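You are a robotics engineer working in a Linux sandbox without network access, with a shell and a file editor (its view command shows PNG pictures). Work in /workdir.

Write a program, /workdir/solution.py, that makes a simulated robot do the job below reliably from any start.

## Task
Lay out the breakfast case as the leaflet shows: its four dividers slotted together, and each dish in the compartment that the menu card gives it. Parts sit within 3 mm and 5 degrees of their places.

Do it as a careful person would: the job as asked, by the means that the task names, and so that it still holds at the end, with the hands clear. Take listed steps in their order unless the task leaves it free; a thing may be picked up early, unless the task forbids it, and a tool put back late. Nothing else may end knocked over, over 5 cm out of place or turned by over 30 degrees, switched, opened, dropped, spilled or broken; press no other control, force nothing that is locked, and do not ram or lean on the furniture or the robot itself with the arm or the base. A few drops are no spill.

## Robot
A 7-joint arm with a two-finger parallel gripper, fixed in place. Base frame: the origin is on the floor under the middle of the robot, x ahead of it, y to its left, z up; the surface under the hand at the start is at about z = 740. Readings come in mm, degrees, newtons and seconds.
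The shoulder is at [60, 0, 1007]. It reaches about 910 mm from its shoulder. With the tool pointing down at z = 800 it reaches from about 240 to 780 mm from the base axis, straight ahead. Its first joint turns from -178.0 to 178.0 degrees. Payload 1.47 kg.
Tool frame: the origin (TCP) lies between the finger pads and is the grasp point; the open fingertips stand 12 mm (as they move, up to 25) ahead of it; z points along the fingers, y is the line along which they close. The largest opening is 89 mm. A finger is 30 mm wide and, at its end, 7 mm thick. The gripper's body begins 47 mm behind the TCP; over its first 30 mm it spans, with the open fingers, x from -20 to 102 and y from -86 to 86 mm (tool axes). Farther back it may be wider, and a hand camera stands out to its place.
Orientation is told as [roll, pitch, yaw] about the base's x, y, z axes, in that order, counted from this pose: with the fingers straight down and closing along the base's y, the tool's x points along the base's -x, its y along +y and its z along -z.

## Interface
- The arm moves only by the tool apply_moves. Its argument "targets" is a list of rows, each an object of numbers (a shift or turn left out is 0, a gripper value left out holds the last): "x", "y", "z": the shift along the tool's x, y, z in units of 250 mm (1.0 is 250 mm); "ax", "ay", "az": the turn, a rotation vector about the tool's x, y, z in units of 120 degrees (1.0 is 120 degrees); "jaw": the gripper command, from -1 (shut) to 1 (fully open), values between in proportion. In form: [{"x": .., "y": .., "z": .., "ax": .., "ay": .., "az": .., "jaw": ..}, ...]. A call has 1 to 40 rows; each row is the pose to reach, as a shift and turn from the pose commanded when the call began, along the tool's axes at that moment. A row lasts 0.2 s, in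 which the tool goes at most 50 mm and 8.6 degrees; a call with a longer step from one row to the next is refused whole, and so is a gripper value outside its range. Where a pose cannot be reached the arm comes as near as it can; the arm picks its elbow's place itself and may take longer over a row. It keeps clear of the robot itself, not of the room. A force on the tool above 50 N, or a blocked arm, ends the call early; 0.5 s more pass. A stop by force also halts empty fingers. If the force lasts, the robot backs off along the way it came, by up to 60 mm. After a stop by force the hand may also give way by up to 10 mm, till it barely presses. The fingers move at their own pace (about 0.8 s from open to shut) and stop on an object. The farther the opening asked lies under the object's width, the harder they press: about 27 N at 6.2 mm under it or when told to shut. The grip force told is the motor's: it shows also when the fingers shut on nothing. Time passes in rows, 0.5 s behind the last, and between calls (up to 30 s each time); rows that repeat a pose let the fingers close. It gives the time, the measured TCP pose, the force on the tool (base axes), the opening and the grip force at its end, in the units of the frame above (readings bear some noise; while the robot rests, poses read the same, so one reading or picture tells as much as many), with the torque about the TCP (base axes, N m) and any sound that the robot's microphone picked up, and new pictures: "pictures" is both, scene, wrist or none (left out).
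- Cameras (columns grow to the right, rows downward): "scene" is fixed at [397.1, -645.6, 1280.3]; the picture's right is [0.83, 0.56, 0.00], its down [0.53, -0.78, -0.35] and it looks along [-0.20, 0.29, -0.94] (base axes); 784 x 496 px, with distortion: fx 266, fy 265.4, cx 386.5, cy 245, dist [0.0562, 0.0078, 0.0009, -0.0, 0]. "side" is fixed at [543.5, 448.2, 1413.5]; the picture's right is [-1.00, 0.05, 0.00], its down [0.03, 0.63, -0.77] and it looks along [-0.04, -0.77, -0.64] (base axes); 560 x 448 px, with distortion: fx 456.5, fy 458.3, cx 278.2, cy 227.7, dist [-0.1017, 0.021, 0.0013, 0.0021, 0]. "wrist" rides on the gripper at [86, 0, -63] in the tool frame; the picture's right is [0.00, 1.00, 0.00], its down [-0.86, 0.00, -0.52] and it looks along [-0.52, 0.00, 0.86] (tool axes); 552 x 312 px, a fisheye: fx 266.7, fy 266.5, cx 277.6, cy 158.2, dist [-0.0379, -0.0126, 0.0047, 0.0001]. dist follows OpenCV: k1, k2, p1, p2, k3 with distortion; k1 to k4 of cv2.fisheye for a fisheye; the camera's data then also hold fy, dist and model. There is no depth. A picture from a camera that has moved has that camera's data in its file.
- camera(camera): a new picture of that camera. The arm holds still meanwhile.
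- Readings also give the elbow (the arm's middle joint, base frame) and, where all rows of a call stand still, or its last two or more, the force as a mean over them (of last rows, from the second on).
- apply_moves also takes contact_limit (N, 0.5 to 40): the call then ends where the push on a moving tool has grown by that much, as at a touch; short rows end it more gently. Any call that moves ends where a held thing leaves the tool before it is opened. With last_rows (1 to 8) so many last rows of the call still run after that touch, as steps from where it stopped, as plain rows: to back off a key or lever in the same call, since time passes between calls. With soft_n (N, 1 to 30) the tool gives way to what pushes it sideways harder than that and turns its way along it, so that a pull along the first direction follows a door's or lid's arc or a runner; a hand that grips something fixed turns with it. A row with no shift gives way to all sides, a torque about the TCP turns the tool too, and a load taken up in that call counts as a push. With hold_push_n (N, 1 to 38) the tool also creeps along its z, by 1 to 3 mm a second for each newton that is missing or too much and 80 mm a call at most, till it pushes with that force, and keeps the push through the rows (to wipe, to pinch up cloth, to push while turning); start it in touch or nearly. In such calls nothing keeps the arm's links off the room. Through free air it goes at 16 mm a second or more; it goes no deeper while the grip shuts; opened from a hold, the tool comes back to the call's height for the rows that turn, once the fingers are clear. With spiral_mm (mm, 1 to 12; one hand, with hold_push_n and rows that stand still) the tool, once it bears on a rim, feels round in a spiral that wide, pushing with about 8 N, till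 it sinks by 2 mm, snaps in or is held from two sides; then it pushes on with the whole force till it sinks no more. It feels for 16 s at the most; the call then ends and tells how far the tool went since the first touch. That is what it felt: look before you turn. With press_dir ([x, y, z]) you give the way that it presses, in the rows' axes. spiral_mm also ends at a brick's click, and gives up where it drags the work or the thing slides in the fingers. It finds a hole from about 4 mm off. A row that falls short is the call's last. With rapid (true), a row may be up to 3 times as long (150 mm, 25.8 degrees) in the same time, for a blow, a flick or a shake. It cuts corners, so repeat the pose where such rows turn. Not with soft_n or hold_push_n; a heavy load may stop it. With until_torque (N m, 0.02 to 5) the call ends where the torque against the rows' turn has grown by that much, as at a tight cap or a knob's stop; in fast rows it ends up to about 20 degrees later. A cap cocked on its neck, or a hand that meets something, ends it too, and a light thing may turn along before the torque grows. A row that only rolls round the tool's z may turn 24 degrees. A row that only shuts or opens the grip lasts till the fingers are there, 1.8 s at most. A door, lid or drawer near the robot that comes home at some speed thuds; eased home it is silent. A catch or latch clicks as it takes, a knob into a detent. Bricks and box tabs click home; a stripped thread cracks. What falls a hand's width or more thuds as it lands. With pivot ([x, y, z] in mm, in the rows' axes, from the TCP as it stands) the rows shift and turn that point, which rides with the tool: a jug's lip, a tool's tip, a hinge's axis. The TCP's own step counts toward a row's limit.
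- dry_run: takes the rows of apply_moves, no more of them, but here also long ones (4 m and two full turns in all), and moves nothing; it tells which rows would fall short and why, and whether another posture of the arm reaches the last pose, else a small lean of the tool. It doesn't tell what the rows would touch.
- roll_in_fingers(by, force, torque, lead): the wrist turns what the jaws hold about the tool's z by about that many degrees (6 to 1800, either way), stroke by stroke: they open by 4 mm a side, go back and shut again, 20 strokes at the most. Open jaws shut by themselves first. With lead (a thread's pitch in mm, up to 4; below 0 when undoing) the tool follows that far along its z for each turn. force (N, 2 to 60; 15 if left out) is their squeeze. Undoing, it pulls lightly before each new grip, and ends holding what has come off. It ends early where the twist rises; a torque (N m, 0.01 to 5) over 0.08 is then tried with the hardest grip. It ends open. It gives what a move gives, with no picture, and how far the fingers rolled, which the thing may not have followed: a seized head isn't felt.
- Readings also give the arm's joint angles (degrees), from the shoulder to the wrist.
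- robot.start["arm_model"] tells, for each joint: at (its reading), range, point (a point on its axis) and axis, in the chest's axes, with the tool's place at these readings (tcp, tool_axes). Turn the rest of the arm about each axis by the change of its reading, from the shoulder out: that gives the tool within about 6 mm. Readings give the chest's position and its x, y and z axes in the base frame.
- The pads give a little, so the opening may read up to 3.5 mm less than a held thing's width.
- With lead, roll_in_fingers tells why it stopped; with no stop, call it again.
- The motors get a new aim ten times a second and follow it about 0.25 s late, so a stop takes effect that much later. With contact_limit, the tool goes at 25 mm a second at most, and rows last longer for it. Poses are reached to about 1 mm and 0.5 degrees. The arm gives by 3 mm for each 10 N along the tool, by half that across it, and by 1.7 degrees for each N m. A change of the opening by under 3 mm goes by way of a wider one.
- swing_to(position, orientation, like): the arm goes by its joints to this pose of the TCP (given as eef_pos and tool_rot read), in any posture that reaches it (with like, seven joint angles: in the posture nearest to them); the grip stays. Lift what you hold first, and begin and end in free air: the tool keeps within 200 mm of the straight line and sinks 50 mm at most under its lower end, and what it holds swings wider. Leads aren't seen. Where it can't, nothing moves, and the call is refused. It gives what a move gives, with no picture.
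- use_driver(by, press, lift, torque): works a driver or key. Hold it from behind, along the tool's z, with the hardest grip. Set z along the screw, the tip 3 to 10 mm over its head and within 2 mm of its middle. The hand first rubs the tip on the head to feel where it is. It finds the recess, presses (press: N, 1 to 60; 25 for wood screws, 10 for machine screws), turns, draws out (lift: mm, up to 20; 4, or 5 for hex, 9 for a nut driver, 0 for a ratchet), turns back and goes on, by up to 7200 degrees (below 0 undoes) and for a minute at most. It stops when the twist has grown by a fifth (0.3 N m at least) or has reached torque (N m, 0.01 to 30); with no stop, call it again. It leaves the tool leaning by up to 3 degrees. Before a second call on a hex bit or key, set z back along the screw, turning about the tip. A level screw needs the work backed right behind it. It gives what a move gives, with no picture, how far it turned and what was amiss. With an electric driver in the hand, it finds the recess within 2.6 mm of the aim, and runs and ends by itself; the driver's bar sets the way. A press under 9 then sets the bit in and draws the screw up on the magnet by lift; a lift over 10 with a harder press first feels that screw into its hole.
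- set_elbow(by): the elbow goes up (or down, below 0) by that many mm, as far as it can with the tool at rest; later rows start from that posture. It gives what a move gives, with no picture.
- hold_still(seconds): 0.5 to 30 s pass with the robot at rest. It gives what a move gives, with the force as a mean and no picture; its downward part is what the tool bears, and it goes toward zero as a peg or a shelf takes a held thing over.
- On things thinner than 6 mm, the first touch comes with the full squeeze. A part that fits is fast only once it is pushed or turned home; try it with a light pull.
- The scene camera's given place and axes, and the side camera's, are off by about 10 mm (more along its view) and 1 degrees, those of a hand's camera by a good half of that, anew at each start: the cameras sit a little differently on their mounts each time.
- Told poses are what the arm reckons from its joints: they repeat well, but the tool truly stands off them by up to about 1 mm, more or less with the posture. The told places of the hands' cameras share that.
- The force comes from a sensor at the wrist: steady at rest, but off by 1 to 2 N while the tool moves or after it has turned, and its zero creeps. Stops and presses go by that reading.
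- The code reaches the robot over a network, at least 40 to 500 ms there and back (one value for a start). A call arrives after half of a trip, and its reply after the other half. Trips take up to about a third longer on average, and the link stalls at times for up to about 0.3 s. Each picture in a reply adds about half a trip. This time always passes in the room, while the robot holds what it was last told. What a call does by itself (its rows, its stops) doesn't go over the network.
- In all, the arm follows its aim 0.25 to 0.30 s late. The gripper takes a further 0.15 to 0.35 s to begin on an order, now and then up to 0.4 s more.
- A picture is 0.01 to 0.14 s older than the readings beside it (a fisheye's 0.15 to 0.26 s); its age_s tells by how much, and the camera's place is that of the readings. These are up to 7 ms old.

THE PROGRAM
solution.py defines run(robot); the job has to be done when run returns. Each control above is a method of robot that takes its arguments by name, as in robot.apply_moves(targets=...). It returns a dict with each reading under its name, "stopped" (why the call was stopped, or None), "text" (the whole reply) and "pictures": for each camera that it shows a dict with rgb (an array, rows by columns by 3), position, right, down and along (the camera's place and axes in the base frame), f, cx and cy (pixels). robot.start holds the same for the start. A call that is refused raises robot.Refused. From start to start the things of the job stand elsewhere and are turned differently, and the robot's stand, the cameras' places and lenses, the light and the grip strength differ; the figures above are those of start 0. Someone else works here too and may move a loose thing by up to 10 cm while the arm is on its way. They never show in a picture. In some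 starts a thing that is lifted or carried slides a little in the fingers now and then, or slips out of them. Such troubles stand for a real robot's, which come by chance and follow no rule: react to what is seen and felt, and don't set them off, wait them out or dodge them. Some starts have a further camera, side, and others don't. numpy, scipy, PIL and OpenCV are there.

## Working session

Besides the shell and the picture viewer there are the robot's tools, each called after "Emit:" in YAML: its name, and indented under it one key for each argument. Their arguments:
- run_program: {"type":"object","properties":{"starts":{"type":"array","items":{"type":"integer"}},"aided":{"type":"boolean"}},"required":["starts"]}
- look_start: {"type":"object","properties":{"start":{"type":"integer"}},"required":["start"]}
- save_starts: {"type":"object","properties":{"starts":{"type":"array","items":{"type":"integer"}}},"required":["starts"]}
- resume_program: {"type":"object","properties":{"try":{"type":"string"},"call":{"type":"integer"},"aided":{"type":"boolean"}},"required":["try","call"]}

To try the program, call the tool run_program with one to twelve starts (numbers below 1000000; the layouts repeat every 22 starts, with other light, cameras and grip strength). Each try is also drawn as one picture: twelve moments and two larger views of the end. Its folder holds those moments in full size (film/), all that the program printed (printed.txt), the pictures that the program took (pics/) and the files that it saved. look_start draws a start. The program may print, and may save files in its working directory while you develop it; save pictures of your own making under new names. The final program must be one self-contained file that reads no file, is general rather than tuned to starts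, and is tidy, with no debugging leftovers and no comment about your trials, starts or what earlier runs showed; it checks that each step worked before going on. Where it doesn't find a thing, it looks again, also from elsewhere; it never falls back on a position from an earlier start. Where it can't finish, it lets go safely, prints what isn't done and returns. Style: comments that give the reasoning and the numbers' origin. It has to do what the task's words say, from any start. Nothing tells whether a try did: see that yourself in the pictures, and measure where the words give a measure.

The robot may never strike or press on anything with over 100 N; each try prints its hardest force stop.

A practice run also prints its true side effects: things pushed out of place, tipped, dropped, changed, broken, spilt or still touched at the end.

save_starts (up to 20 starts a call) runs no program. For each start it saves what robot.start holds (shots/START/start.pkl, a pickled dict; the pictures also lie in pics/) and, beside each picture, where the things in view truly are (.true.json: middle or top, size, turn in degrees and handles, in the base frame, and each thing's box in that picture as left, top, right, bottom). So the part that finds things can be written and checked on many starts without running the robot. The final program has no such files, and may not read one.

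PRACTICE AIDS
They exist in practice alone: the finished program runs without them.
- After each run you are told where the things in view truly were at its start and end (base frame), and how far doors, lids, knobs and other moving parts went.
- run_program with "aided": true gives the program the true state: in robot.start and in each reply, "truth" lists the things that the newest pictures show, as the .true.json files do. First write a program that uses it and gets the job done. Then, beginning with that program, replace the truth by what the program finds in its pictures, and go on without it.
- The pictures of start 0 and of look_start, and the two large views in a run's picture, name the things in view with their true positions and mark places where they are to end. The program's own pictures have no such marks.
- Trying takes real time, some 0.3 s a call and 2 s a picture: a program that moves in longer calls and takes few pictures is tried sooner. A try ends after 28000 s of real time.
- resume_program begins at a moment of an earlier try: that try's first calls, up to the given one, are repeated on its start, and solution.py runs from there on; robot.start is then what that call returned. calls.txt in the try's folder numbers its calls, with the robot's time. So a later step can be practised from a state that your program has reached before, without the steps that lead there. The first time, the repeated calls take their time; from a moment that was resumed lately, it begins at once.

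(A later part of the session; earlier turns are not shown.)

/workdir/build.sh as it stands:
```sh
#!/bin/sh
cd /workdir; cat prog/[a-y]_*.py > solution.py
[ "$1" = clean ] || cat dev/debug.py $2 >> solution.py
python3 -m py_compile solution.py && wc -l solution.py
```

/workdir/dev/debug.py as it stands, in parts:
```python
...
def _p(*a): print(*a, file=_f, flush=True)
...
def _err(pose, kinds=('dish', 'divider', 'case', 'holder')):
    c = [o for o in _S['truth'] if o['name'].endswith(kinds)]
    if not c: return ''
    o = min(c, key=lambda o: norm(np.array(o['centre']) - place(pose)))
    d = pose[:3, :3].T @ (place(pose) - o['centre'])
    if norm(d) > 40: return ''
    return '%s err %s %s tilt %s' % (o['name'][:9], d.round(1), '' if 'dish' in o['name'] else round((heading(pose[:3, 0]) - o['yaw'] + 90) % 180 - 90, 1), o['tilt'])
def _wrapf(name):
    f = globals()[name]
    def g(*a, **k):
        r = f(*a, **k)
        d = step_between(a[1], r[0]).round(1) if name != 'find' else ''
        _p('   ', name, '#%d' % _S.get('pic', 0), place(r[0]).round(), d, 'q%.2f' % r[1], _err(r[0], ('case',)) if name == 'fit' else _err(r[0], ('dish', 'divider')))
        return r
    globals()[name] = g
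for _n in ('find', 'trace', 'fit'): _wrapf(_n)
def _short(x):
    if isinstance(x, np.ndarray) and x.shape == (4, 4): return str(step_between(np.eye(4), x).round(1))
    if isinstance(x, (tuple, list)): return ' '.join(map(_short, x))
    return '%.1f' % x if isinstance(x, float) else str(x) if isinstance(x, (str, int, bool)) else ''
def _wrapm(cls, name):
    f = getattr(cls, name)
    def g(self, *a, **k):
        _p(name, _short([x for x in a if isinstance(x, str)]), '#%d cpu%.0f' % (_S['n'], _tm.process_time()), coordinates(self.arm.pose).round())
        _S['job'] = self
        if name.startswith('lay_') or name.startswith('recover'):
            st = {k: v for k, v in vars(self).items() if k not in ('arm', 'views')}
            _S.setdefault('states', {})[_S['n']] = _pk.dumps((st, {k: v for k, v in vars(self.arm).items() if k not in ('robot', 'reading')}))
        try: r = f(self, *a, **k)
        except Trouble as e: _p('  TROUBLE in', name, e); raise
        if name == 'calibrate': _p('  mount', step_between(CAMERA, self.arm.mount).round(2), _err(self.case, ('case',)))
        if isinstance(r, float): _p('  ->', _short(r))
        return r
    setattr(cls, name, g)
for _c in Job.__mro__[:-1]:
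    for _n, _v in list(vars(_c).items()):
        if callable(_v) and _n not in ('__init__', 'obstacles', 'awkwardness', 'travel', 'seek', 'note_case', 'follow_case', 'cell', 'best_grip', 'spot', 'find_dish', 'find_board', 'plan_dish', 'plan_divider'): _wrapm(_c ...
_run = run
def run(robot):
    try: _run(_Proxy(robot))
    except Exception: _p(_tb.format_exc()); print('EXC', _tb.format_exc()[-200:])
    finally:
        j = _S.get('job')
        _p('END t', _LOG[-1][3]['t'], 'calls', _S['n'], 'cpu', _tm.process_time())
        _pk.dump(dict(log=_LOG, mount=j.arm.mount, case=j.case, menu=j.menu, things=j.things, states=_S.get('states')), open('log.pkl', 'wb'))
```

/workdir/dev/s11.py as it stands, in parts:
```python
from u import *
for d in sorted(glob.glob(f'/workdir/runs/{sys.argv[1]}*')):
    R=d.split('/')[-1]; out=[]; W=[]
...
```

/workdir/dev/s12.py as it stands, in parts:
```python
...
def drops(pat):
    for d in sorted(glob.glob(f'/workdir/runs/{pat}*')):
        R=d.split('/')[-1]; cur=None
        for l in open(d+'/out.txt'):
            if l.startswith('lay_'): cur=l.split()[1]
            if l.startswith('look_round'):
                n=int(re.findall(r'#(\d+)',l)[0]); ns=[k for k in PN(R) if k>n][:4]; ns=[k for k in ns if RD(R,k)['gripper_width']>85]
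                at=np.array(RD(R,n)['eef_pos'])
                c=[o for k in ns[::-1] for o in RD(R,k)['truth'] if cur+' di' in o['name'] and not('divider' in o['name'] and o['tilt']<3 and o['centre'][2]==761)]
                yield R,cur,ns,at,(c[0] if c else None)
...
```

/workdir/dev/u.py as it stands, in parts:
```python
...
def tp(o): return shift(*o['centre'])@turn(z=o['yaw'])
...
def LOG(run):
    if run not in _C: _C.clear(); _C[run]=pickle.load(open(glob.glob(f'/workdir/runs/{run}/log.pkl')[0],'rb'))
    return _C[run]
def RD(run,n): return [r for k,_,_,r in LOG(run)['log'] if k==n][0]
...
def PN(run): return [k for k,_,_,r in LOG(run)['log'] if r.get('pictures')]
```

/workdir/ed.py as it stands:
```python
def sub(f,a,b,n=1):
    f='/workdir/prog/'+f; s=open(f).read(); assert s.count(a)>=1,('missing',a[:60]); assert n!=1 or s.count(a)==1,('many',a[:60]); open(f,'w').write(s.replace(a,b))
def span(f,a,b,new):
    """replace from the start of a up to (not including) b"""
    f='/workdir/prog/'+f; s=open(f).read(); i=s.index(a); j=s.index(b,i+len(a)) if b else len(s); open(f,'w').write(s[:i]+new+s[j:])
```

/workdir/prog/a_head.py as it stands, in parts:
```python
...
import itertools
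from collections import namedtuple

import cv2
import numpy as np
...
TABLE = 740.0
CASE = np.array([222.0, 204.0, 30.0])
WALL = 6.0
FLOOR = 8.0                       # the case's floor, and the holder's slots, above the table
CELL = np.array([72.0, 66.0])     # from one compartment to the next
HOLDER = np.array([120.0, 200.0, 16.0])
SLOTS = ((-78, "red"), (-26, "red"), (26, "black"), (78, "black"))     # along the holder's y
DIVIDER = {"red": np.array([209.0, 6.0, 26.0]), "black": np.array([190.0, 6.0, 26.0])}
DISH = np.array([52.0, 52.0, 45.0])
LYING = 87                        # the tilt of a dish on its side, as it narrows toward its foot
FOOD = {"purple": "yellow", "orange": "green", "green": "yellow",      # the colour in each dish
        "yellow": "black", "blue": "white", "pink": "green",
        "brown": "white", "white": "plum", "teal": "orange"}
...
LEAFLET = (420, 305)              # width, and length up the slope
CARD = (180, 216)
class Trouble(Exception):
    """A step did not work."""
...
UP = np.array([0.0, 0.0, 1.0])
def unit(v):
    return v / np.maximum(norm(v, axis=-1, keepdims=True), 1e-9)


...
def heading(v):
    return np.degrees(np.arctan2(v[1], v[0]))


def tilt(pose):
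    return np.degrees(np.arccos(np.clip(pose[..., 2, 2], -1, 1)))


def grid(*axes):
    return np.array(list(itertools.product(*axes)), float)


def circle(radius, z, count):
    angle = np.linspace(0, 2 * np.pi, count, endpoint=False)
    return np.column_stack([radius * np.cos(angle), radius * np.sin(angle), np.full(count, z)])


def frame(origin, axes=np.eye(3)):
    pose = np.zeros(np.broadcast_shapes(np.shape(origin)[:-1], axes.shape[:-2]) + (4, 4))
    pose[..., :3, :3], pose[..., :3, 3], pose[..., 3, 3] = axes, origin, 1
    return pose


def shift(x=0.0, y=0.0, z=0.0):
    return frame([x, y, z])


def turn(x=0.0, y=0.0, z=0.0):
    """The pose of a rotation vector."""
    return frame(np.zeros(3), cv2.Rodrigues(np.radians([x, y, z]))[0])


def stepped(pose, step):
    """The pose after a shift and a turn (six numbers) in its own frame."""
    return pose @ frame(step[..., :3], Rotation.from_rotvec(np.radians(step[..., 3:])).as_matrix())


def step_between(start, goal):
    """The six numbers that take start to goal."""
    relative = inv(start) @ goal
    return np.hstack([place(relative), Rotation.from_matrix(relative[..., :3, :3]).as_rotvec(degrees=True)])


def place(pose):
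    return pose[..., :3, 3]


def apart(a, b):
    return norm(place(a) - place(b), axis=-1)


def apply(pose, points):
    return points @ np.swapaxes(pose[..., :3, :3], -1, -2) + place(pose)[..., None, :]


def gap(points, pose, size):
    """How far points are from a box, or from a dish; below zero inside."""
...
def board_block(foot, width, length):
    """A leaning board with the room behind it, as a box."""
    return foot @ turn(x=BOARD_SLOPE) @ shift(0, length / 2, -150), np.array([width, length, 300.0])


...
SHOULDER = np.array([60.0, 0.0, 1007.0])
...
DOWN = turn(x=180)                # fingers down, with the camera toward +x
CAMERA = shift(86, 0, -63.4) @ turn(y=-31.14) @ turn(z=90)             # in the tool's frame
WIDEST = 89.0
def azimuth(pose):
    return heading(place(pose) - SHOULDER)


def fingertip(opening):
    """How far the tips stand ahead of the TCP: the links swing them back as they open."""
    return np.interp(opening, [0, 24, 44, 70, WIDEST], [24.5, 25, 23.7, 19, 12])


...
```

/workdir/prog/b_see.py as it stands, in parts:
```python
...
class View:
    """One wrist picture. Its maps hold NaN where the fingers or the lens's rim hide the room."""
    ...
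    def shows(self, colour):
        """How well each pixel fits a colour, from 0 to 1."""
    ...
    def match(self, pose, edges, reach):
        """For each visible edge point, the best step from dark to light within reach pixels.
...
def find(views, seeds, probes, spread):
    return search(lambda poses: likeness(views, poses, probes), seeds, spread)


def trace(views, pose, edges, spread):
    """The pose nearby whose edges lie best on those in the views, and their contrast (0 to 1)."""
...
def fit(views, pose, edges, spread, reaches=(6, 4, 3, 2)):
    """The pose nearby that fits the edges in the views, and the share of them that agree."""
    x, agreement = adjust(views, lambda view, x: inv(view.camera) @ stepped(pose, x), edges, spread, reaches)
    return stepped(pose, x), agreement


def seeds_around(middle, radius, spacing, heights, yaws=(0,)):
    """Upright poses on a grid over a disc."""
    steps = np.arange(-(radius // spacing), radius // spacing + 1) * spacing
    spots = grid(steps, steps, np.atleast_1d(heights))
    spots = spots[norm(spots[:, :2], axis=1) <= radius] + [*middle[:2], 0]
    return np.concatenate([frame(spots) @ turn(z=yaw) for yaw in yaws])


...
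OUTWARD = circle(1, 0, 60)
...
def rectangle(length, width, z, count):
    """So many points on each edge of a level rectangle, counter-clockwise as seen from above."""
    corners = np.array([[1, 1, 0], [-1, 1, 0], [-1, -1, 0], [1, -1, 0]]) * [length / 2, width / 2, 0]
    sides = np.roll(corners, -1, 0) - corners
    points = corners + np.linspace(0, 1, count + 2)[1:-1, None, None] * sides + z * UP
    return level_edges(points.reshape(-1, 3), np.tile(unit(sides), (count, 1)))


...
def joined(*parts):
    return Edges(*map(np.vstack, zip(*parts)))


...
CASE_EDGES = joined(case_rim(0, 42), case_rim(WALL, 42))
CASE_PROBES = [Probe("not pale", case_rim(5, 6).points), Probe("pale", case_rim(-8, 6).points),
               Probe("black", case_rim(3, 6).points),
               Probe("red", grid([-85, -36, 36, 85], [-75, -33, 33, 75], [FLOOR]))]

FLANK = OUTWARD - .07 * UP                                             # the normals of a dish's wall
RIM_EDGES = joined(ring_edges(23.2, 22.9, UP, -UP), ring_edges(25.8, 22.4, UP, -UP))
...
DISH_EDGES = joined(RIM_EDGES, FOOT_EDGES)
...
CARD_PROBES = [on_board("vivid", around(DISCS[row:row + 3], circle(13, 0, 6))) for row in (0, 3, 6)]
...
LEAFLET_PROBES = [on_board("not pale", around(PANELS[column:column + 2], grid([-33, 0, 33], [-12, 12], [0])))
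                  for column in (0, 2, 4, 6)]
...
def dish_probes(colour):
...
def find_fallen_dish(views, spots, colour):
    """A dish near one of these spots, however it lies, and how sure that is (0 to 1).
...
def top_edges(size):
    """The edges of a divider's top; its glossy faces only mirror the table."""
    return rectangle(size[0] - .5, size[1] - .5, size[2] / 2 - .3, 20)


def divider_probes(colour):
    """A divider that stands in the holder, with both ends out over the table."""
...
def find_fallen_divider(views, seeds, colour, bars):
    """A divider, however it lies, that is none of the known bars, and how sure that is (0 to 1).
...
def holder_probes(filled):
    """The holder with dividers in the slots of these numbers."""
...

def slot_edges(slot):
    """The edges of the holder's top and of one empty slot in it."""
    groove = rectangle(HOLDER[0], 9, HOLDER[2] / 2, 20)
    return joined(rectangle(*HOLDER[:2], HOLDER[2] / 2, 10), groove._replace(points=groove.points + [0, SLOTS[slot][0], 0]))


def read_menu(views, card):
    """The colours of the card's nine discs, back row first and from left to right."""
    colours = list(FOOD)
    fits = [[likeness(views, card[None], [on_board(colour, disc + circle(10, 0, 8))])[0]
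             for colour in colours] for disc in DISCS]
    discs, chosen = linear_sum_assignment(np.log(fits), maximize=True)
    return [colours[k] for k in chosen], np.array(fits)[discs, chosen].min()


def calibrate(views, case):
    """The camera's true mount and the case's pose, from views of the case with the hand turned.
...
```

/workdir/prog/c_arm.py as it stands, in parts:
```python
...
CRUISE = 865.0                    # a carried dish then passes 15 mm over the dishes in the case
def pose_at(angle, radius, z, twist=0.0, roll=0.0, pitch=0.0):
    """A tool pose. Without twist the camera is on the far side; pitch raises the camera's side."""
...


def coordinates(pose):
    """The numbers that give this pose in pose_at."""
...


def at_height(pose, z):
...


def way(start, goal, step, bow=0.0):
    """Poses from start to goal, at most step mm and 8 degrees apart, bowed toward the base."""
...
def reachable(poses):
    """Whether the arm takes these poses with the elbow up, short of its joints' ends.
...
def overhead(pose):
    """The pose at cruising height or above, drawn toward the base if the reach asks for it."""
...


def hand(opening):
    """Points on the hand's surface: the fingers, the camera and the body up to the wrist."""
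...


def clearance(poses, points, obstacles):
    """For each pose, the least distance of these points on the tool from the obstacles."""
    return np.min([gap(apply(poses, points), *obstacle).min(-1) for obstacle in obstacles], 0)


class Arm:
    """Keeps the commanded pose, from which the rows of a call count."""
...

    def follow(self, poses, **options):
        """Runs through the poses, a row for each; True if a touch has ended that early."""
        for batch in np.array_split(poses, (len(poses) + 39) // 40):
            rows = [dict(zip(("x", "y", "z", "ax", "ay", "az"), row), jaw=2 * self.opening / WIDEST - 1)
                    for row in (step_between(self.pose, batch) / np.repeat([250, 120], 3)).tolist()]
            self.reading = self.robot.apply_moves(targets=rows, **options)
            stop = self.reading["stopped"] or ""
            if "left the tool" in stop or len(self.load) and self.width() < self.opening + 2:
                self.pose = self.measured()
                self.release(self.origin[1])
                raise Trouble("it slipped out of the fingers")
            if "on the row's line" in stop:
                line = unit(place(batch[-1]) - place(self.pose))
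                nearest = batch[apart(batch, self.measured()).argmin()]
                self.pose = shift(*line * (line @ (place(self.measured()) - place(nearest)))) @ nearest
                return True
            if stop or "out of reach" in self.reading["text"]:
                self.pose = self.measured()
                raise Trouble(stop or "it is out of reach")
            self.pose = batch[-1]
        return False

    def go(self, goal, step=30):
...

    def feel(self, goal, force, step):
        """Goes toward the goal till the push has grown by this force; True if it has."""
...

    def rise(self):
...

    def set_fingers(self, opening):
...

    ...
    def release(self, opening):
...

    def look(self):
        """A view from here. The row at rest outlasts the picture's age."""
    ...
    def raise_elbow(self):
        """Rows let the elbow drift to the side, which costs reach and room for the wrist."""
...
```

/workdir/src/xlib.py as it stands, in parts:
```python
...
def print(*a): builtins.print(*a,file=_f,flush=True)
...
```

```bash
cd /workdir; cat > prog/d_job.py <<'E'
# ---------------------------------------------------------------------------------------------
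# The job.

# Rings of views as azimuths, radius, height and pitch: first the table, then the boards behind
# it. The second survey fills the gaps of the first and reaches farther round.
SURVEYS = ((((45, 10, -25, -60), 480, 1100, 28), ((-50, -15, 20), 520, 1050, 55)),
           (((62, 28, -8, -42, -78), 400, 1020, 22), ((-68, -32, 2, 38), 620, 1050, 40)))
# The leaflet's order: the long dividers, the short ones across them, then the dishes from the
# back row to the front and from right to left. A seat is a divider's pose in the case's frame.
SEATS = {"back long divider": ("red", shift(0, CELL[1] / 2, 6)),
         "front long divider": ("red", shift(0, -CELL[1] / 2, 6)),
         "right short divider": ("black", shift(CELL[0] / 2, 0, 6) @ turn(z=90)),
         "left short divider": ("black", shift(-CELL[0] / 2, 0, 6) @ turn(z=90))}
DISH_ORDER = (2, 1, 0, 5, 4, 3, 8, 7, 6)
TRIES = 5
TOLERANCE = 2.5                   # the task's 3 mm, less the camera's error
DISH_OPENING = 70.0               # 9 mm of play on either side of a dish on the table
CELL_OPENING = 59.0               # just free of a dish, as its neighbours stand close
DIVIDER_OPENING = 20.0
WIDE_OPENING = 46.0               # 10 mm of play on either side of a divider that lies flat
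BOTH_WAYS = np.array([turn(), turn(z=180)])


def pinch(x, z, opening, pitch=0.0):
    """The tool pose that has the middle between the fingertips at this point of a part."""
    return shift(x, 0, z) @ turn(y=-pitch) @ DOWN @ shift(z=-fingertip(opening))


def all_round(pose, step):
    """Level poses at this place, turned all round from the way that the pose leans."""
    return frame(place(pose)) @ np.array([turn(z=heading(pose[:3, 2]) + yaw) for yaw in range(0, 360, step)])


def on_table(dish):
    return dish[2, 3] < TABLE + (DISH[2] + FLOOR) / 2


def dish_grips(dish, pitch):
    """Grips all round a dish's rim. The tips stay above the dividers, which end 19 below it."""
    depth = min(14, (16.5 - 15 * np.sin(np.radians(pitch))) / np.cos(np.radians(pitch)))
    return all_round(dish, 6) @ pinch(0, DISH[2] / 2, DISH[0], pitch) @ shift(z=depth)


def divider_grip(divider, colour, roll, pitch):
    """A grip on a divider, and the divider's pose in that grip.

    It lies off the middle, so that the camera sees the end; a black one is held where the fingers
    fit between the red ones. A rolled hand tilts the divider in its wide slot, about a line 9 mm
    under its middle. The lowest corner of the open fingers stays 1.5 mm above the holder.
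    """
    tilted = divider @ shift(z=-9) @ turn(x=roll) @ shift(z=9)
    height = -3.5 + np.sin(np.radians([pitch, abs(roll)])) @ [15, DIVIDER_OPENING / 2 + 7]
    hold = pinch(25 if colour == "red" else 12, height, DIVIDER[colour][1], pitch)
    return tilted @ hold, inv(hold)


def awkwardness(grips, opening, obstacles):
    """A cost for tool poses: it grows steeply as the hand has less than 12 mm of room."""
    costs, within = np.full(len(grips), np.inf), reachable(grips)
    twists = np.array([coordinates(grip)[3] for grip in grips[within]])
    room = clearance(grips[within], hand(opening), obstacles)
    costs[within] = np.maximum(12 - room, 0) ** 2 + (twists / 50) ** 2
    return costs


def cheapest(plans, limit=np.inf):
    """The best of these plans, each a tuple that begins with its cost."""
    cost, *plan = min(plans, key=lambda plan: plan[0], default=[np.inf])
    if cost >= limit:
        raise Trouble("the hand cannot get there")
    return plan


class Bench:
    """Knows where things are, and takes the hand from one to another."""

    def __init__(self, robot):
        self.arm = Arm(robot)
        self.views, self.surveys = [], 0
        self.things = {}                                          # name: (pose, size)
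        self.case = self.holder = None
        self.menu = []
        self.filled = list(range(len(SLOTS)))                     # the holder's slots
        self.ground = []                                          # places known to be on the table

    def obstacles(self, *but):
        return [thing for name, thing in self.things.items() if name not in but]

    def boards(self):
        return [self.things[name] for name in ("leaflet", "menu card") if name in self.things]

    def travel(self, goal):
        """Up, across and down to the goal, bending the way where a board is in it."""
        self.arm.rise()
        over, points = overhead(goal), np.vstack([hand(self.arm.opening), self.arm.load])

        def room(poses):
            return min(25, clearance(poses, points, self.boards()).min()) - 100 * np.sum(~reachable(poses))

        step = 30 if self.arm.holds() else 45
        across = max((way(self.arm.pose, over, step, bow) for bow in (0, 40, 80, 140)), key=room)
        self.arm.follow([*across, over, *way(over, goal, 20)])

    def hover(self, grip, opening):
        """Goes over a grip. The fingers open only once they are clear of everything."""
        self.arm.rise()
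        self.arm.opening = opening
        self.travel(overhead(grip))
        self.arm.raise_elbow()

    def put(self, goal, opening):
        """Lowers the held part to a touch and lets go of it."""
        self.travel(shift(z=35) @ goal)
        self.arm.feel(shift(z=-12) @ goal, 3, 3)
        self.arm.release(opening)

    def let_go(self):
        """Puts a held part back where it was taken, and lifts the hand clear."""
        if self.arm.holds():
            try:
                self.put(*self.arm.origin)
            except Trouble:
                with suppress(Trouble):
                    self.arm.feel(at_height(self.arm.pose, TABLE), 3, 4)
                self.arm.release(self.arm.origin[1])
        self.arm.rise()

    def survey(self):
        self.arm.rise()
        self.arm.set_fingers(WIDEST)
        self.views = []
        for angles, radius, z, pitch in SURVEYS[self.surveys % len(SURVEYS)]:
            for angle in angles:
                station = pose_at(angle, radius, z, pitch=pitch)
                if self.surveys:
                    self.travel(station)
                else:
                    self.arm.swing(station)
                self.views.append(self.arm.look())
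        self.surveys += 1

    def look_round(self, spot):
        """Views of a spot from four sides, each from as far out as the boards allow."""
        views, opening = [], self.arm.opening if self.arm.holds() else WIDEST
        for twist in np.array([135, 45, -45, -135]) * (1 if coordinates(self.arm.pose)[3] > 0 else -1):
            for out in (70, 30, -10, -50):
                station = overhead(shift(*spot[:2, 3], 930) @ turn(z=azimuth(spot) - twist) @ shift(out) @ DOWN)
                if reachable(station) and clearance(station, hand(WIDEST), self.boards()) > 20:
                    self.hover(station, opening)
                    views.append(self.arm.look())
                    break
        if len(views) < 2:
            raise Trouble("the camera cannot get there")
        return views

    def seek(self, name, seeds, probes, spread, least):
        """Finds a thing on the free table in the last survey, or else in a new one."""
        for pose, size in self.obstacles(name, *FOOD):
            seeds = seeds[gap(place(seeds), pose, size) > 15]
        for again in range(len(SURVEYS)):
            if again:
                self.survey()
            pose, score = find(self.views, seeds, probes, spread)
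            if score > least:
                return pose
        raise Trouble(f"the {name} was not found")

    def find_case(self):
        """Finds it, then looks from close by, along each side that the wrist can turn to."""
        seeds = seeds_around([450, -50], 520, 20, TABLE + CASE[2] / 2, range(0, 180, 15))
        case = self.seek("case", seeds, CASE_PROBES, [10, 10, 0, 0, 0, 7], .55)
        sides = sorted((case @ turn(z=yaw) for yaw in range(0, 360, 90)),
                       key=lambda side: coordinates(side @ DOWN)[3])
        close = []
        for side, offset in itertools.product(sides, ((25, 45, 160), (25, -35, 110))):
            station = side @ shift(*offset) @ DOWN
            if reachable(station):
                self.hover(station, WIDEST)
                close.append(self.arm.look())
        mount, case, agreement = calibrate(self.views + close, case)
        if agreement < .45:
            raise Trouble("the camera could not be calibrated on the case")
        self.arm.mount = mount
        self.views = [View(view.picture, view.tool, view.opening, mount) for view in self.views]
        # The case's front is the long side that faces the robot; its y points to the back.
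        self.note_case(case if case[:3, 1] @ (place(case) - SHOULDER) > 0 else case @ turn(z=180))

    def note_case(self, case):
        self.case = case
        self.things["case"] = case @ shift(z=2), CASE + [0, 0, 4]     # up to the dividers' tops

    def follow_case(self, view):
        """Keeps the case's pose up to date, as it stands loose."""
        case, agreement = fit([view], self.case, CASE_EDGES, [3, 3, 0, 0, 0, 1.5], (4, 3, 2))
        if agreement < .25:
            views = self.look_round(case)
            seeds = case @ seeds_around([0, 0], 130, 10, 0, range(-40, 41, 8))
            case, _ = find(views, seeds, CASE_PROBES[:-1], [5, 5, 0, 0, 0, 3])
            case, agreement = fit(views, case, CASE_EDGES, [5, 5, 0, 0, 0, 2])
            if agreement < .2:
                raise Trouble("the case was not found again")
        moved = apart(case, self.case)
        self.note_case(case)
        if moved > 6:
            raise Trouble("the case has been moved")

    def note_holder(self, holder):
        self.holder = holder
        self.things["holder"] = holder @ shift(z=9), np.array([209.0, 200, 34])     # with its dividers

    def find_board(self, name, probes, size, spacing):
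        seeds = seeds_around([450, -150], 700, spacing, TABLE, range(0, 360, 15))
        seeds = seeds[np.sum(seeds[:, :2, 1] * unit(place(seeds)[:, :2]), 1) > .5]      # facing the robot
        board = self.seek(name, seeds, probes, [spacing / 2, spacing / 2, 0, 0, 0, 7], .6)
        self.things[name] = board_block(board, *size)
        return board

    def take_stock(self, _):
        # The wrist may start wound up: bring it back on its own side before swinging freely.
        angle, radius, z, twist, _, _ = coordinates(self.arm.pose)
        if abs(twist) > 120:
            self.arm.swing(pose_at(angle, radius, z, 120 * np.sign(self.arm.reading["joint angles"][6])))
        self.survey()
        self.find_case()
        self.find_board("leaflet", LEAFLET_PROBES, LEAFLET, 24)
        seeds = seeds_around([450, 100], 620, 18, TABLE + HOLDER[2] / 2, range(0, 360, 15))
        self.note_holder(self.seek("holder", seeds, holder_probes(self.filled), [9, 9, 0, 0, 0, 7], .65))
        self.menu, worst = read_menu(self.views, self.find_board("menu card", CARD_PROBES, CARD, 16))
        if worst < .1:
            raise Trouble("the menu card could not be read")
        seeds = seeds_around([350, -100], 620, 12, TABLE + DISH[2] / 2)
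        for colour in FOOD:
            self.things[colour] = self.seek(f"{colour} dish", seeds, dish_probes(colour), [5, 5, 0, 0, 0, 0], .6), DISH
        places = [place(self.things[name][0]) for name in ("case", "holder", *FOOD)]
        self.ground = np.vstack([np.linspace(a, b, 5) for a, b in itertools.combinations(places, 2)])


class Dividers:
    """Takes the dividers from the holder to their seats."""

    def __init__(self, bench):
        self.bench, self.arm = bench, bench.arm
        self.seated = []

    def in_slot(self, slot):
        return self.bench.holder @ shift(0, SLOTS[slot][0], DIVIDER["red"][2] / 2)

    def spot(self, views, colour, near):
        """A divider that stands in the holder near this pose, and how well it shows."""
        seeds = stepped(near, grid(range(-30, 31, 5), range(-24, 25, 3), [0], [0], [0], [-3, 0, 3]))
        return find(views, seeds, divider_probes(colour), [2, 1, 0, 0, 0, 1])

    def plans(self, divider, colour, seat):
        """The least awkward ends to have under the camera, for each lean that the reach may need."""
        dividers, seats = divider @ BOTH_WAYS, seat @ BOTH_WAYS
        for pitch, roll in grid([10, 20, 30], range(-24, 25, 4)):
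            grips, _ = divider_grip(dividers, colour, roll, pitch)
            goals, _ = divider_grip(self.bench.case @ seats, colour, 0, pitch)
            takes = awkwardness(shift(z=25) @ grips, DIVIDER_OPENING, self.bench.obstacles("holder"))
            puts = awkwardness(shift(z=45) @ goals, DIVIDER_OPENING, self.bench.obstacles("case"))
            yield (takes.min() + puts.min() + pitch + 4 * abs(roll),
                   dividers[takes.argmin()], seats[puts.argmin()], roll, pitch)

    def close_on(self, colour, grip, held, width):
        if self.arm.feel(grip, 5, 5) and apart(self.arm.pose, grip) > 3.5:
            raise Trouble("the fingers met something")
        self.arm.grip(width, apply(held, grid(np.linspace(-.5, .5, 5), [0], [-.5]) * DIVIDER[colour]))

    def take(self, colour, seat):
        """Draws the nearest divider of this colour. Gives its pose in the hand, and its seat."""
        slot, divider = cheapest((norm(place(self.in_slot(slot)) - SHOULDER), slot, self.in_slot(slot))
                                 for slot in self.bench.filled if SLOTS[slot][1] == colour)
        for _ in range(TRIES):
            aim, seat, roll, pitch = cheapest(self.plans(divider, colour, seat))
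            self.bench.hover(divider_grip(aim, colour, roll, pitch)[0], DIVIDER_OPENING)
            view = self.arm.look()
            divider, score = self.spot([view], colour, aim)
            if score < .4:
                raise Trouble("it was not seen in the holder")
            divider, _ = trace([view], divider, top_edges(DIVIDER[colour]), [3, 2, 0, 0, 0, 1])
            if apart(divider, aim) < 7:
                break
        grip, held = divider_grip(divider, colour, roll, pitch)
        self.arm.go(shift(z=24) @ grip, 20)
        self.close_on(colour, grip, held, DIVIDER[colour][1])
        self.bench.filled.remove(slot)
        self.arm.go(shift(z=24) @ grip, 8)
        return held, seat

    def lower(self, home, above, asides, short):
        """Lowers the held divider to less than short above home; it tries aside if it catches."""
        for aside in ((0, 0), *asides):
            goal = shift(*home[:2, :2] @ aside) @ home
            self.arm.go(shift(z=above) @ goal, 15)
            self.arm.feel(shift(z=-5) @ goal, 5, 2)
            if self.arm.pose[2, 3] - goal[2, 3] < short:
                self.arm.release(DIVIDER_OPENING)
                return
        raise Trouble("it did not go into its slot")

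    def slot_in(self, colour, held, seat):
        # From here the divider's end shows against the table, in one picture with the case's rim.
        self.bench.travel(self.bench.case @ seat @ shift(30, 0, 55) @ inv(held))
        view = self.arm.look()
        self.bench.follow_case(view)
        divider, _ = trace([view], view.tool @ held, top_edges(DIVIDER[colour]), [1, .5, 0, 0, 0, .3])
        # The guides begin 22 above the seat; a divider that is 7 into them slides home once free.
        self.lower(self.bench.case @ seat @ inv(divider) @ view.tool, 31,
                   [(0, 1.2), (0, -1.2), (1.2, 0), (-1.2, 0)], 15)

    def press_home(self, seat):
        """Presses lightly on the divider's middle with shut fingers; gives how high it stands."""
        touches = self.bench.case @ seat @ BOTH_WAYS @ pinch(0, DIVIDER["red"][2] / 2, 0)
        touch, = cheapest(zip(awkwardness(touches, 0, self.bench.boards()), touches))
        self.bench.hover(touch, 0)
        self.arm.go(shift(z=28) @ touch, 15)
        self.arm.feel(shift(z=-6) @ touch, 5, 3)
        return self.arm.pose[2, 3] - touch[2, 3]

    def lay(self, again, colour, seat):
        if not (again and self.recover(colour, seat)):
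            self.slot_in(colour, *self.take(colour, seat))
        if abs(self.press_home(seat)) > TOLERANCE:
            raise Trouble("it does not sit on the case's floor")
        self.seated.append((colour, seat))

    # A divider that has fallen ---------------------------------------------------------------

    def bars(self):
        """The case's walls and the dividers whose places are known, as boxes."""
        case = self.bench.case
        bars = [(case @ shift(*side * (CASE - WALL) / 2), np.where(side, WALL, CASE)) for side in circle(1, 0, 4).round()]
        bars += [(case @ seat, DIVIDER[colour]) for colour, seat in self.seated]
        return bars + [(self.in_slot(slot), DIVIDER[SLOTS[slot][1]]) for slot in self.bench.filled]

    def solids(self):
        table = shift(z=TABLE - 100), np.array([3000.0, 3000, 200])
        floor = self.bench.case @ shift(z=(FLOOR - CASE[2]) / 2), np.array([*CASE[:2], FLOOR])
        return [table, floor, (self.bench.holder, HOLDER), *self.bars(), *self.bench.obstacles("case", "holder")]

    def count(self):
        """Finds the holder again and sees which of its slots are filled."""
        views = self.bench.look_round(self.bench.holder)
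        seeds = self.bench.holder @ seeds_around([0, 0], 120, 10, 0, range(-40, 41, 8))
        holder, score = find(views, seeds, holder_probes(self.bench.filled), [4, 4, 0, 0, 0, 3])
        if score < .5:
            raise Trouble("the holder was not found again")
        self.bench.note_holder(trace(views, holder, HOLDER_EDGES, [3, 2, 0, 0, 0, 1.5])[0])
        self.bench.filled = [slot for slot, (_, colour) in enumerate(SLOTS)
                             if self.spot(views, colour, self.in_slot(slot))[1] > .7]

    def pinches(self, divider, colour):
        """Grips on a divider's faces from its top edge, with its pose in each.

        A flat one swings up about its bottom edge as they shut, if there is room under it.
        """
        _, thick, height = DIVIDER[colour]
        holds = np.concatenate([BOTH_WAYS @ pinch(x, -1, thick) for x in (-70, -55, -10, 10, 55, 70)])
        for swing in (0, -18, 18, -35, 35):
            opening = DIVIDER_OPENING + .8 * abs(swing)
            grips = divider @ shift(z=-height / 2) @ turn(x=swing) @ shift(z=height / 2) @ holds
            for cost, grip, hold in zip(awkwardness(grips, opening, self.solids()), grips, holds):
                if reachable(overhead(grip @ shift(z=-30))):
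                    yield cost + (abs(hold[0, 3]) + abs(swing) + tilt(grip @ DOWN)) / 8, grip, inv(hold), opening

    def prop_up(self, divider, colour):
        """Grips a flat divider by its edges and lays it across a corner of the case's rim."""
        _, thick, height = DIVIDER[colour]
        face = turn(x=-90 * np.sign(divider[2, 1]))
        holds = face @ np.concatenate([BOTH_WAYS @ pinch(x, -thick / 2 - 1, height) for x in (0, -15, 15, -55, 55)])
        # Its top edge faces the corner, from where the hand can come in low.
        corners = [self.bench.case @ shift(*side * (CASE[:2] / 2 - 26), (CASE[2] + thick) / 2)
                   @ turn(z=heading(side) - heading(inv(face)[:3, 2])) @ inv(face) for side in grid([-1, 1], [-1, 1])]
        takes = awkwardness(shift(z=12) @ divider @ holds, WIDE_OPENING, self.solids()) + abs(holds[:, 0, 3]) / 4
        plans = []
        for corner in corners:
            later = min((plan[0] for plan in self.pinches(corner, colour)), default=np.inf)
            puts = awkwardness(shift(z=12) @ corner @ holds, WIDE_OPENING, self.solids())
            plans += [(cost, hold, corner) for cost, hold in zip(takes + puts + later, holds)]
        hold, corner = cheapest(plans, 400)
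        self.bench.hover(divider @ hold, WIDE_OPENING)
        self.arm.go(divider @ hold @ shift(z=-35), 20)
        self.close_on(colour, divider @ hold, inv(hold), height)
        self.bench.put(corner @ hold, WIDE_OPENING)

    def put_away(self, colour, grip, held, opening):
        """Pinches a stray divider and stands it in an empty slot of the holder."""
        self.bench.hover(grip @ shift(z=-30), opening)
        self.arm.go(shift(z=30) @ grip @ shift(z=-30), 20)
        if self.arm.feel(grip @ shift(z=-30), 5, 5):
            raise Trouble("the fingers met something")
        self.close_on(colour, grip, held, DIVIDER[colour][1])
        self.arm.rise()
        homes = np.concatenate([self.in_slot(slot) @ BOTH_WAYS @ inv(held) for slot in range(len(SLOTS))
                                if SLOTS[slot][1] == colour and slot not in self.bench.filled])
        home, = cheapest(zip(awkwardness(shift(z=30) @ homes, DIVIDER_OPENING, self.bench.boards()), homes))
        self.bench.hover(home, self.arm.opening)
        self.lower(home, 25, [(0, 2), (0, -2), (0, 4), (0, -4)], 5)

    def recover(self, colour, seat):
        """Brings a lost divider back into the holder; True if it has fallen into its seat."""
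        near = self.arm.pose
        self.count()
        elsewhere = [self.bench.case, self.bench.holder]
        for _ in range(TRIES):
            if len(self.bench.filled) + len(self.seated) >= len(SLOTS):
                return False
            seeds = seeds_around(place(near), 130, 9, TABLE + np.array([6, 20, 34]), range(0, 180, 5))
            divider, score = find_fallen_divider(self.bench.look_round(near), seeds, colour, self.bars())
            if score < .5:
                if not elsewhere:
                    break
                near = elsewhere.pop(0)
            elif min(apart(divider @ BOTH_WAYS @ shift(90), self.bench.case @ seat @ shift(90))) < 4 and tilt(divider) < 10:
                return True
            elif plans := [plan for plan in self.pinches(divider, colour) if plan[0] < 100]:
                self.put_away(colour, *cheapest(plans))
                near = self.arm.pose
                self.count()
            else:
                self.prop_up(divider, colour)
                near = self.arm.pose
        raise Trouble("it could not be brought back into the holder")


class Dishes:
    """Takes the dishes from the table to their compartments."""

    def __init__(self, bench):
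        self.bench, self.arm, self.things = bench, bench.arm, bench.things

    def cell(self, colour):
        row, column = divmod(self.bench.menu.index(colour), 3)
        return self.bench.case @ shift(*CELL * [column - 1, 1 - row], FLOOR + (DISH[2] - CASE[2]) / 2)

    def in_place(self, colour):
        return apart(self.things[colour][0], self.cell(colour)) < TOLERANCE

    def spot(self, views, colour, near, radius):
        """Notes where an upright dish stands, if it is within this radius."""
        probes = dish_probes(colour)[:None if on_table(near) else -1]
        dish, score = find(views, seeds_around(place(near), radius, 6, near[2, 3]), probes, [3, 3, 0, 0, 0, 0])
        if score < .55:
            raise Trouble("it is not where it was")
        dish, _ = trace(views, dish, DISH_EDGES if on_table(near) else RIM_EDGES, [2, 2, 0, 0, 0, 0])
        self.things[colour] = dish, DISH
        return dish

    def best_grip(self, colour, dish, pitch):
        grips = dish_grips(dish, pitch)
        if on_table(dish):
            costs = awkwardness(grips, DISH_OPENING, self.bench.obstacles(colour))
        else:
            costs = awkwardness(grips, CELL_OPENING, self.bench.obstacles(colour, "case"))
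        costs[~reachable(shift(z=CRUISE - grips[0, 2, 3]) @ grips)] = np.inf
        return costs.min(), grips[costs.argmin()]

    def plans(self, colour):
        """Grips for a dish. It is set down with the same pitch, which keeps it level."""
        for pitch in (0, 10, 20, 30, 40):
            cost, grip = self.best_grip(colour, self.things[colour][0], pitch)
            cost += self.best_grip(colour, self.cell(colour), pitch)[0]
            yield cost + pitch, grip
            if cost < 30:
                return

    def close_on(self, dish, width):
        held = inv(self.arm.pose) @ dish
        self.arm.grip(width, apply(held, circle(DISH[0] / 2, -DISH[2] / 2, 8)))
        self.things.pop("unseen", None)
        return held

    def take(self, colour):
        """Grips a dish once it is seen to stand still; gives its pose in the hand."""
        for _ in range(TRIES):
            aim, (grip,) = self.things[colour][0], cheapest(self.plans(colour))
            self.bench.hover(grip, DISH_OPENING if on_table(aim) else CELL_OPENING)
            self.arm.go(shift(z=36) @ grip, 20)
            dish = self.spot([self.arm.look()], colour, aim, 130)
            if apart(dish, aim) > 8:
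                continue
            grip = shift(*place(dish) - place(aim)) @ grip
            self.arm.go(shift(z=24) @ grip)
            if self.arm.feel(grip, 4, 5):
                # Something is under one of the fingers: the next grip keeps off both places.
                self.things["unseen"] = grip @ shift(z=10), np.array([50.0, 110, 20])
            elif apart(self.spot([self.arm.look()], colour, dish, 130), dish) < 3.5:
                return self.close_on(frame(place(dish)) @ turn(z=heading(grip[:3, 0])), DISH[0])
        raise Trouble("it did not come between the fingers")

    def set_down(self, colour, held):
        goal, = cheapest([self.best_grip(colour, self.cell(colour), coordinates(self.arm.pose)[5])])
        self.bench.travel(overhead(goal))
        view = self.arm.look()
        self.bench.follow_case(view)
        held = inv(view.tool) @ trace([view], view.tool @ held, DISH_EDGES, [.7, .3, 2.5, 0, .7, 0])[0]
        foot = shift(z=-DISH[2] / 2)
        goal = shift(*place(self.cell(colour) @ foot) - place(goal @ held @ foot)) @ goal
        self.arm.go(at_height(goal, CRUISE - 5))
        self.arm.go(shift(z=34) @ goal, 15)
        if not self.arm.feel(shift(z=-8) @ goal, 3, 3) or self.arm.pose[2, 3] - goal[2, 3] > 8:
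            raise Trouble("it did not reach the case's floor")
        self.arm.release(CELL_OPENING)

    def lay(self, again, colour):
        if again:
            self.recover(colour)
        if not self.in_place(colour):
            self.set_down(colour, self.take(colour))
            self.arm.go(shift(z=45) @ self.arm.pose, 15)
            view = self.arm.look()
            self.bench.follow_case(view)
            self.spot([view], colour, self.cell(colour), 12)
        if not self.in_place(colour):
            raise Trouble("it is off its place")

    def inspect(self):
        """The dishes that are not in their places."""
        views = self.bench.look_round(self.bench.case)
        astray = list(FOOD)
        for colour in FOOD:
            with suppress(Trouble):
                self.spot(views, colour, self.cell(colour), 12)
                if self.in_place(colour):
                    astray.remove(colour)
        return astray

    # A dish that has fallen ------------------------------------------------------------------

    def look_for(self, views, colour, near, radius):
        """The likeliest pose of a lost dish, and its score; the other dishes are noted anew."""
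        spots = seeds_around(place(near), radius, 10, TABLE + np.array([23, 33, 55]))
        for other in FOOD.keys() - {colour}:
            if apart(self.things[other][0], near) < radius:
                with suppress(Trouble):
                    self.spot(views, other, self.things[other][0], 60)
            spots = spots[apart(spots, self.things[other][0]) > 40]
        sights = [np.linspace(place(spots), place(view.camera), 10, axis=1) for view in views]
        hidden = np.sum(clearance(np.eye(4), np.array(sights), self.bench.boards()) < 15, 0)
        return find_fallen_dish(views, spots[hidden <= max(1, hidden.min())], colour)

    def find_again(self, colour, near):
        """Looks round the place, and follows the dish till it lies still."""
        for _ in range(2 * TRIES):
            views = self.bench.look_round(near)
            dish, score = self.look_for(views, colour, near, 250)
            if score < .48:
                self.bench.survey()
                dish, _ = self.look_for(self.bench.views, colour, near, 500)
            elif tilt(dish) < 10 and apart(at_height(near, dish[2, 3]), dish) < 80 or apart(dish, near) < 3:
                self.things[colour] = dish, DISH
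                return views, dish
            near = dish
        raise Trouble("it was not found at rest")

    def free_places(self, colour):
        """Places on the table at an easy reach, the roomiest first."""
        spots = frame(self.bench.ground * [1, 1, 0] + (TABLE + DISH[2] / 2) * UP)
        room = clearance(spots, np.zeros((1, 3)), self.bench.obstacles(colour))
        strain = abs(norm((place(spots) - SHOULDER)[:, :2], axis=1) - 520)
        order = np.argsort(strain / 4 - np.minimum(room, 90))
        return spots[order[room[order] > 40][:30]]

    def turnings(self, colour, dish):
        """Grips across a fallen dish, each with a pitch of the hand that brings it more upright.

        The camera and the wrist keep clear of the table from -20 to 60 degrees of pitch. A dish
        let go within 20 degrees of upright settles on its foot (it tips at 45); one that is
        upside down, or hemmed in, is first laid on its side on the free table.
        """
        in_case = gap(place(dish)[None], *self.things["case"])[0] < 20
        lowest = TABLE + 1.5 + in_case * (FLOOR + DIVIDER["red"][2])
        for pitch in range(-20, 61, 10):
            grips = (all_round(dish @ shift(z=6), 20 if tilt(dish) > 165 else 180)
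                     @ pinch(0, 0, DISH[0], pitch) @ shift(z=12))
            raised = max(0, lowest - apply(grips[0], hand(DISH[0]))[:, 2].min())
            grips = shift(z=raised) @ grips
            opening = CELL_OPENING if in_case else DISH_OPENING
            costs = awkwardness(grips, opening, self.bench.obstacles(colour, "case" * in_case))
            for cost, grip in zip(costs + 3 * raised ** 2, grips):
                for later in range(-20, 61, 5):
                    lean = tilt(pose_at(0, 0, 0, pitch=later) @ inv(grip) @ dish)
                    outcome = lean ** 2 / 4 if lean < 20 else 250 + (lean - LYING) ** 2
                    yield cost + outcome + (abs(pitch - 10) + abs(later - 10)) / 2, grip, opening, later

    def turn_up(self, colour, dish):
        grip, opening, later = cheapest(self.turnings(colour, dish), 2000)
        held = inv(grip) @ dish
        goals = []
        for spot, twist in itertools.product(self.free_places(colour), range(-120, 121, 30)):
            goal = pose_at(azimuth(spot), 0, 0, twist, pitch=later)
            goals.append(shift(*place(spot) + 4 * UP - place(goal @ held)) @ goal)
        goals = np.reshape(goals, (-1, 4, 4))
        costs = awkwardness(goals, DISH_OPENING, self.bench.obstacles(colour))
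        costs[~reachable(shift(z=90) @ goals)] = np.inf
        goal, = cheapest(zip(costs + np.arange(len(goals)) / 10, goals), 120)
        self.bench.hover(grip, opening)
        self.arm.go(shift(z=50) @ grip, 20)
        if self.arm.feel(grip, 4, 5) and apart(self.arm.pose, grip) > 4:
            raise Trouble("the fingers met something")
        self.close_on(dish, DISH[0] - 1.5)                        # it is narrower under the rim
        self.bench.put(goal, DISH_OPENING)
        return goal @ held

    def recover(self, colour):
        """Finds a lost dish and stands it on its foot."""
        near = self.arm.pose
        for _ in range(TRIES):
            views, dish = self.find_again(colour, near)
            if tilt(dish) < 10:
                base = min((0, FLOOR, HOLDER[2], FLOOR + DIVIDER["red"][2]),
                           key=lambda base: abs(TABLE + base + DISH[2] / 2 - dish[2, 3]))
                self.spot(views, colour, at_height(dish, TABLE + base + DISH[2] / 2), 12)
                return
            near = self.turn_up(colour, dish)
        raise Trouble("it could not be stood up")


def attempt(bench, name, step, *arguments, again=False):
    """Tries a step until it has worked; True if it has."""
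    for _ in range(TRIES):
        try:
            step(again, *arguments)
            return True
        except Trouble as trouble:
            print(f"{name}: {trouble}")
            with suppress(Trouble):
                bench.let_go()
            again = True
    return False


def lay_out(bench):
    """Does the job as far as it can be done; gives the names of the parts that are not in place."""
    if not attempt(bench, "first look", bench.take_stock):
        return [*SEATS, "dishes"]
    dividers, dishes = Dividers(bench), Dishes(bench)
    for done, (name, seat) in enumerate(SEATS.items()):
        if not attempt(bench, name, dividers.lay, *seat):
            return [*list(SEATS)[done:], "dishes"]
    for colour in (bench.menu[cell] for cell in DISH_ORDER):
        attempt(bench, f"{colour} dish", dishes.lay, colour)
    return [f"{colour} dish" for colour in dishes.inspect()
            if not attempt(bench, f"{colour} dish", dishes.lay, colour, again=True)]


def run(robot):
    bench = Bench(robot)
    try:
        undone = lay_out(bench)
    except Trouble as trouble:
        undone = [f"the last check ({trouble})"]
    with suppress(Trouble):
        bench.let_go()
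    print("Not done: " + ", ".join(undone) if undone else "The breakfast case is laid out.")
E
cat > /tmp/e.py <<'E'
from ed import *
sub('a_head.py','from collections import namedtuple\n','from collections import namedtuple\nfrom contextlib import suppress\n')
span('b_see.py','def slot_edges(slot):','def read_menu','')
sub('b_see.py','''FLANK = OUTWARD''','''GROOVE = rectangle(HOLDER[0], 9, HOLDER[2] / 2, 8)
HOLDER_EDGES = joined(rectangle(*HOLDER[:2], HOLDER[2] / 2, 20),
                      *(GROOVE._replace(points=GROOVE.points + [0, y, 0]) for y, _ in SLOTS))

FLANK = OUTWARD''')
sub('c_arm.py','''    return np.min([gap(apply(poses, points), *obstacle).min(-1) for obstacle in obstacles], 0)''','''    points = apply(poses, points)
    room = np.full(points.shape[:-2], np.inf)
    for obstacle in obstacles:
        room = np.minimum(room, gap(points, *obstacle).min(-1))
    return room''')
sub('c_arm.py','''    def follow(self, poses''','''    def holds(self):
        return len(self.load) > 0

    def follow(self, poses''')
sub('c_arm.py','or len(self.load) and','or self.holds() and')
sub('c_arm.py','''            self.reading = self.robot.apply_moves(targets=rows, **options)
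''','''            try:
                self.reading = self.robot.apply_moves(targets=rows, **options)
            except self.robot.Refused as refusal:
                raise Trouble(f"a move was refused ({refusal})") from refusal
''')
E
python3 /tmp/e.py
python3 - <<'E'
s=open('/workdir/dev/debug.py').read()
i=s.index("def _wrapf"); j=s.index("_run = run")
s=s[:i]+'''def _wrapf(name):
    f = globals()[name]
    def g(*a, **k):
        if _S.get('in'): return f(*a, **k)
        _S['in'] = 1
        try: r = f(*a, **k)
        finally: _S['in'] = 0
        d = step_between(a[1], r[0]).round(1) if 'find' not in name else 't%.0f' % tilt(r[0])
        _p('   ', name, '#%d' % _S.get('pic', 0), place(r[0]).round(), d, 'q%.2f' % r[1], _err(r[0], ('case',)) if name == 'fit' else _err(r[0], ('dish', 'divider', 'holder')))
        return r
    globals()[name] = g
for _n in ('find', 'trace', 'fit', 'find_fallen_dish', 'find_fallen_divider'): _wrapf(_n)
_rm = read_menu
def read_menu(*a):
    r = _rm(*a); _p('  menu', ' '.join(r[0]), '%.2f' % r[1]); return r
_ch = cheapest
def cheapest(plans, *a):
    plans = list(plans); c = min([p[0] for p in plans], default=np.inf)
    if c > 40: _p('    cost %.0f' % c)
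    return _ch(plans, *a)
def _wrapm(cls, name):
    f = getattr(cls, name)
    def g(self, *a, **k):
        _p(name, *[x for x in a if isinstance(x, str)], '#%d cpu%.0f' % (_S['n'], _tm.process_time()), coordinates(self.arm.pose).round().astype(int).tolist())
        _S[cls.__name__] = self; b = _S['job'] = getattr(self, 'bench', self)
        if name in ('lay', 'recover'):
            st = {k: v for k, v in vars(b).items() if k not in ('arm', 'views')}
            _S.setdefault('states', {})[_S['n']] = _pk.dumps((st, {k: v for k, v in vars(self.arm).items() if k not in ('robot', 'reading')}, getattr(_S.get('Dividers'), 'seated', [])))
        try: r = f(self, *a, **k)
        except Trouble as e:
            if not hasattr(e, 'told'): _p('  TROUBLE in', name, str(e)[:90]); e.told = 1
            raise
        if name == 'find_case': _p('  mount', step_between(CAMERA, self.arm.mount).round(2), _err(self.case, ('case',)))
        if isinstance(r, float): _p('  -> %.1f' % r)
        if name == 'count': _p('  filled', b.filled)
        if name == 'inspect': _p('  astray', r, [round(float(apart(b.things[c][0], self.cell(c))), 1) for c in FOOD])
        return r
    setattr(cls, name, g)
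for _c in (Bench, Dividers, Dishes):
    for _n in 'put let_go survey look_round find_case take_stock take lower slot_in press_home lay count prop_up put_away recover set_down inspect turn_up'.split():
        if _n in vars(_c): _wrapm(_c, _n)
'''+s[j:]
open('/workdir/dev/debug.py','w').write(s)
E
cat > dev/sum.py <<'E'
from u import *
import re
for d in sorted(glob.glob(f'/workdir/runs/{sys.argv[1]}*'),key=lambda d:(d.split('start')[0],int(re.findall(r'start(\d+)',d)[0]))):
    try: L=open(d+'/out.txt').read().split('\n')
    except: continue
    cur='';out=[];ins=[];ph='';n=''
    for l in L:
        l=re.sub(' +',' ',l); n=(re.findall(r'#\d+',l) or [n])[0]
        if l.startswith('lay '): cur=l.split()[1]
        if l and l[0]!=' ': ph=l.split()[0]; ins+=[0]*(ph=='lower')
        if re.match(r' #(\d+) t\d+ \[(.*?)\]',l) and ph=='lower': ins[-1]+=1
        if 'TROUBLE' in l: out.append(f'{cur}{n} '+' '.join(l.split()[2:]).replace('it slipped out of the fingers','SLIP'))
        if any(k in l for k in('REFUSED','OUTOF','Error')): out.append(cur+':'+l[:110])
        if l.startswith(('prop_up','put_away','turn_up')) or l.startswith('survey') and cur: out.append(l.split()[0]+n)
        if l.startswith(' astray'): out.append(l[1:l.index(']')+1]+' max%.1f'%max(eval(l[l.index(']')+1:])))
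        if l.startswith(' menu'): out.append('menu'+l.split()[-1]+('' if 'purple orange green yellow blue pink brown white teal' in l else ' OTHER'))
        if l.startswith('END'): out.append('t%.0f cpu%.0f'%(float(l.split()[2]),float(l.split()[-1])))
    R=d.split('/')[-1]; T={}
    try:
        for k in PN(R)[-4:]:
            for o in RD(R,k).get('truth',[]): T[o['name']+(str(np.round(np.array(o['centre'][:2])/30)) if 'divider' in o['name'] else '')]=o
        c=[o for o in T.values() if o['name'].endswith('case')]
        if c:
            C=tp(c[0]); C=C if C[:3,1]@LOG(R)['case'][:3,1]>0 else C@turn(z=180); e=[]
            for k,col in enumerate('purple orange green yellow blue pink brown white teal'.split()):
                o=T.get(col+' dish'); e.append(norm(place(C@shift(*CELL*[k%3-1,1-k//3],15.3))-o['centre']) if o else 99)
            out.append('TRUE max %.1f n>3: %d'%(max(e),sum(np.array(e)>3)))
    except Exception as x: out.append(repr(x)[:40])
    print(R,''.join(map(str,ins)),'; '.join(out))
E
./build.sh
```

```text
1499 solution.py
```

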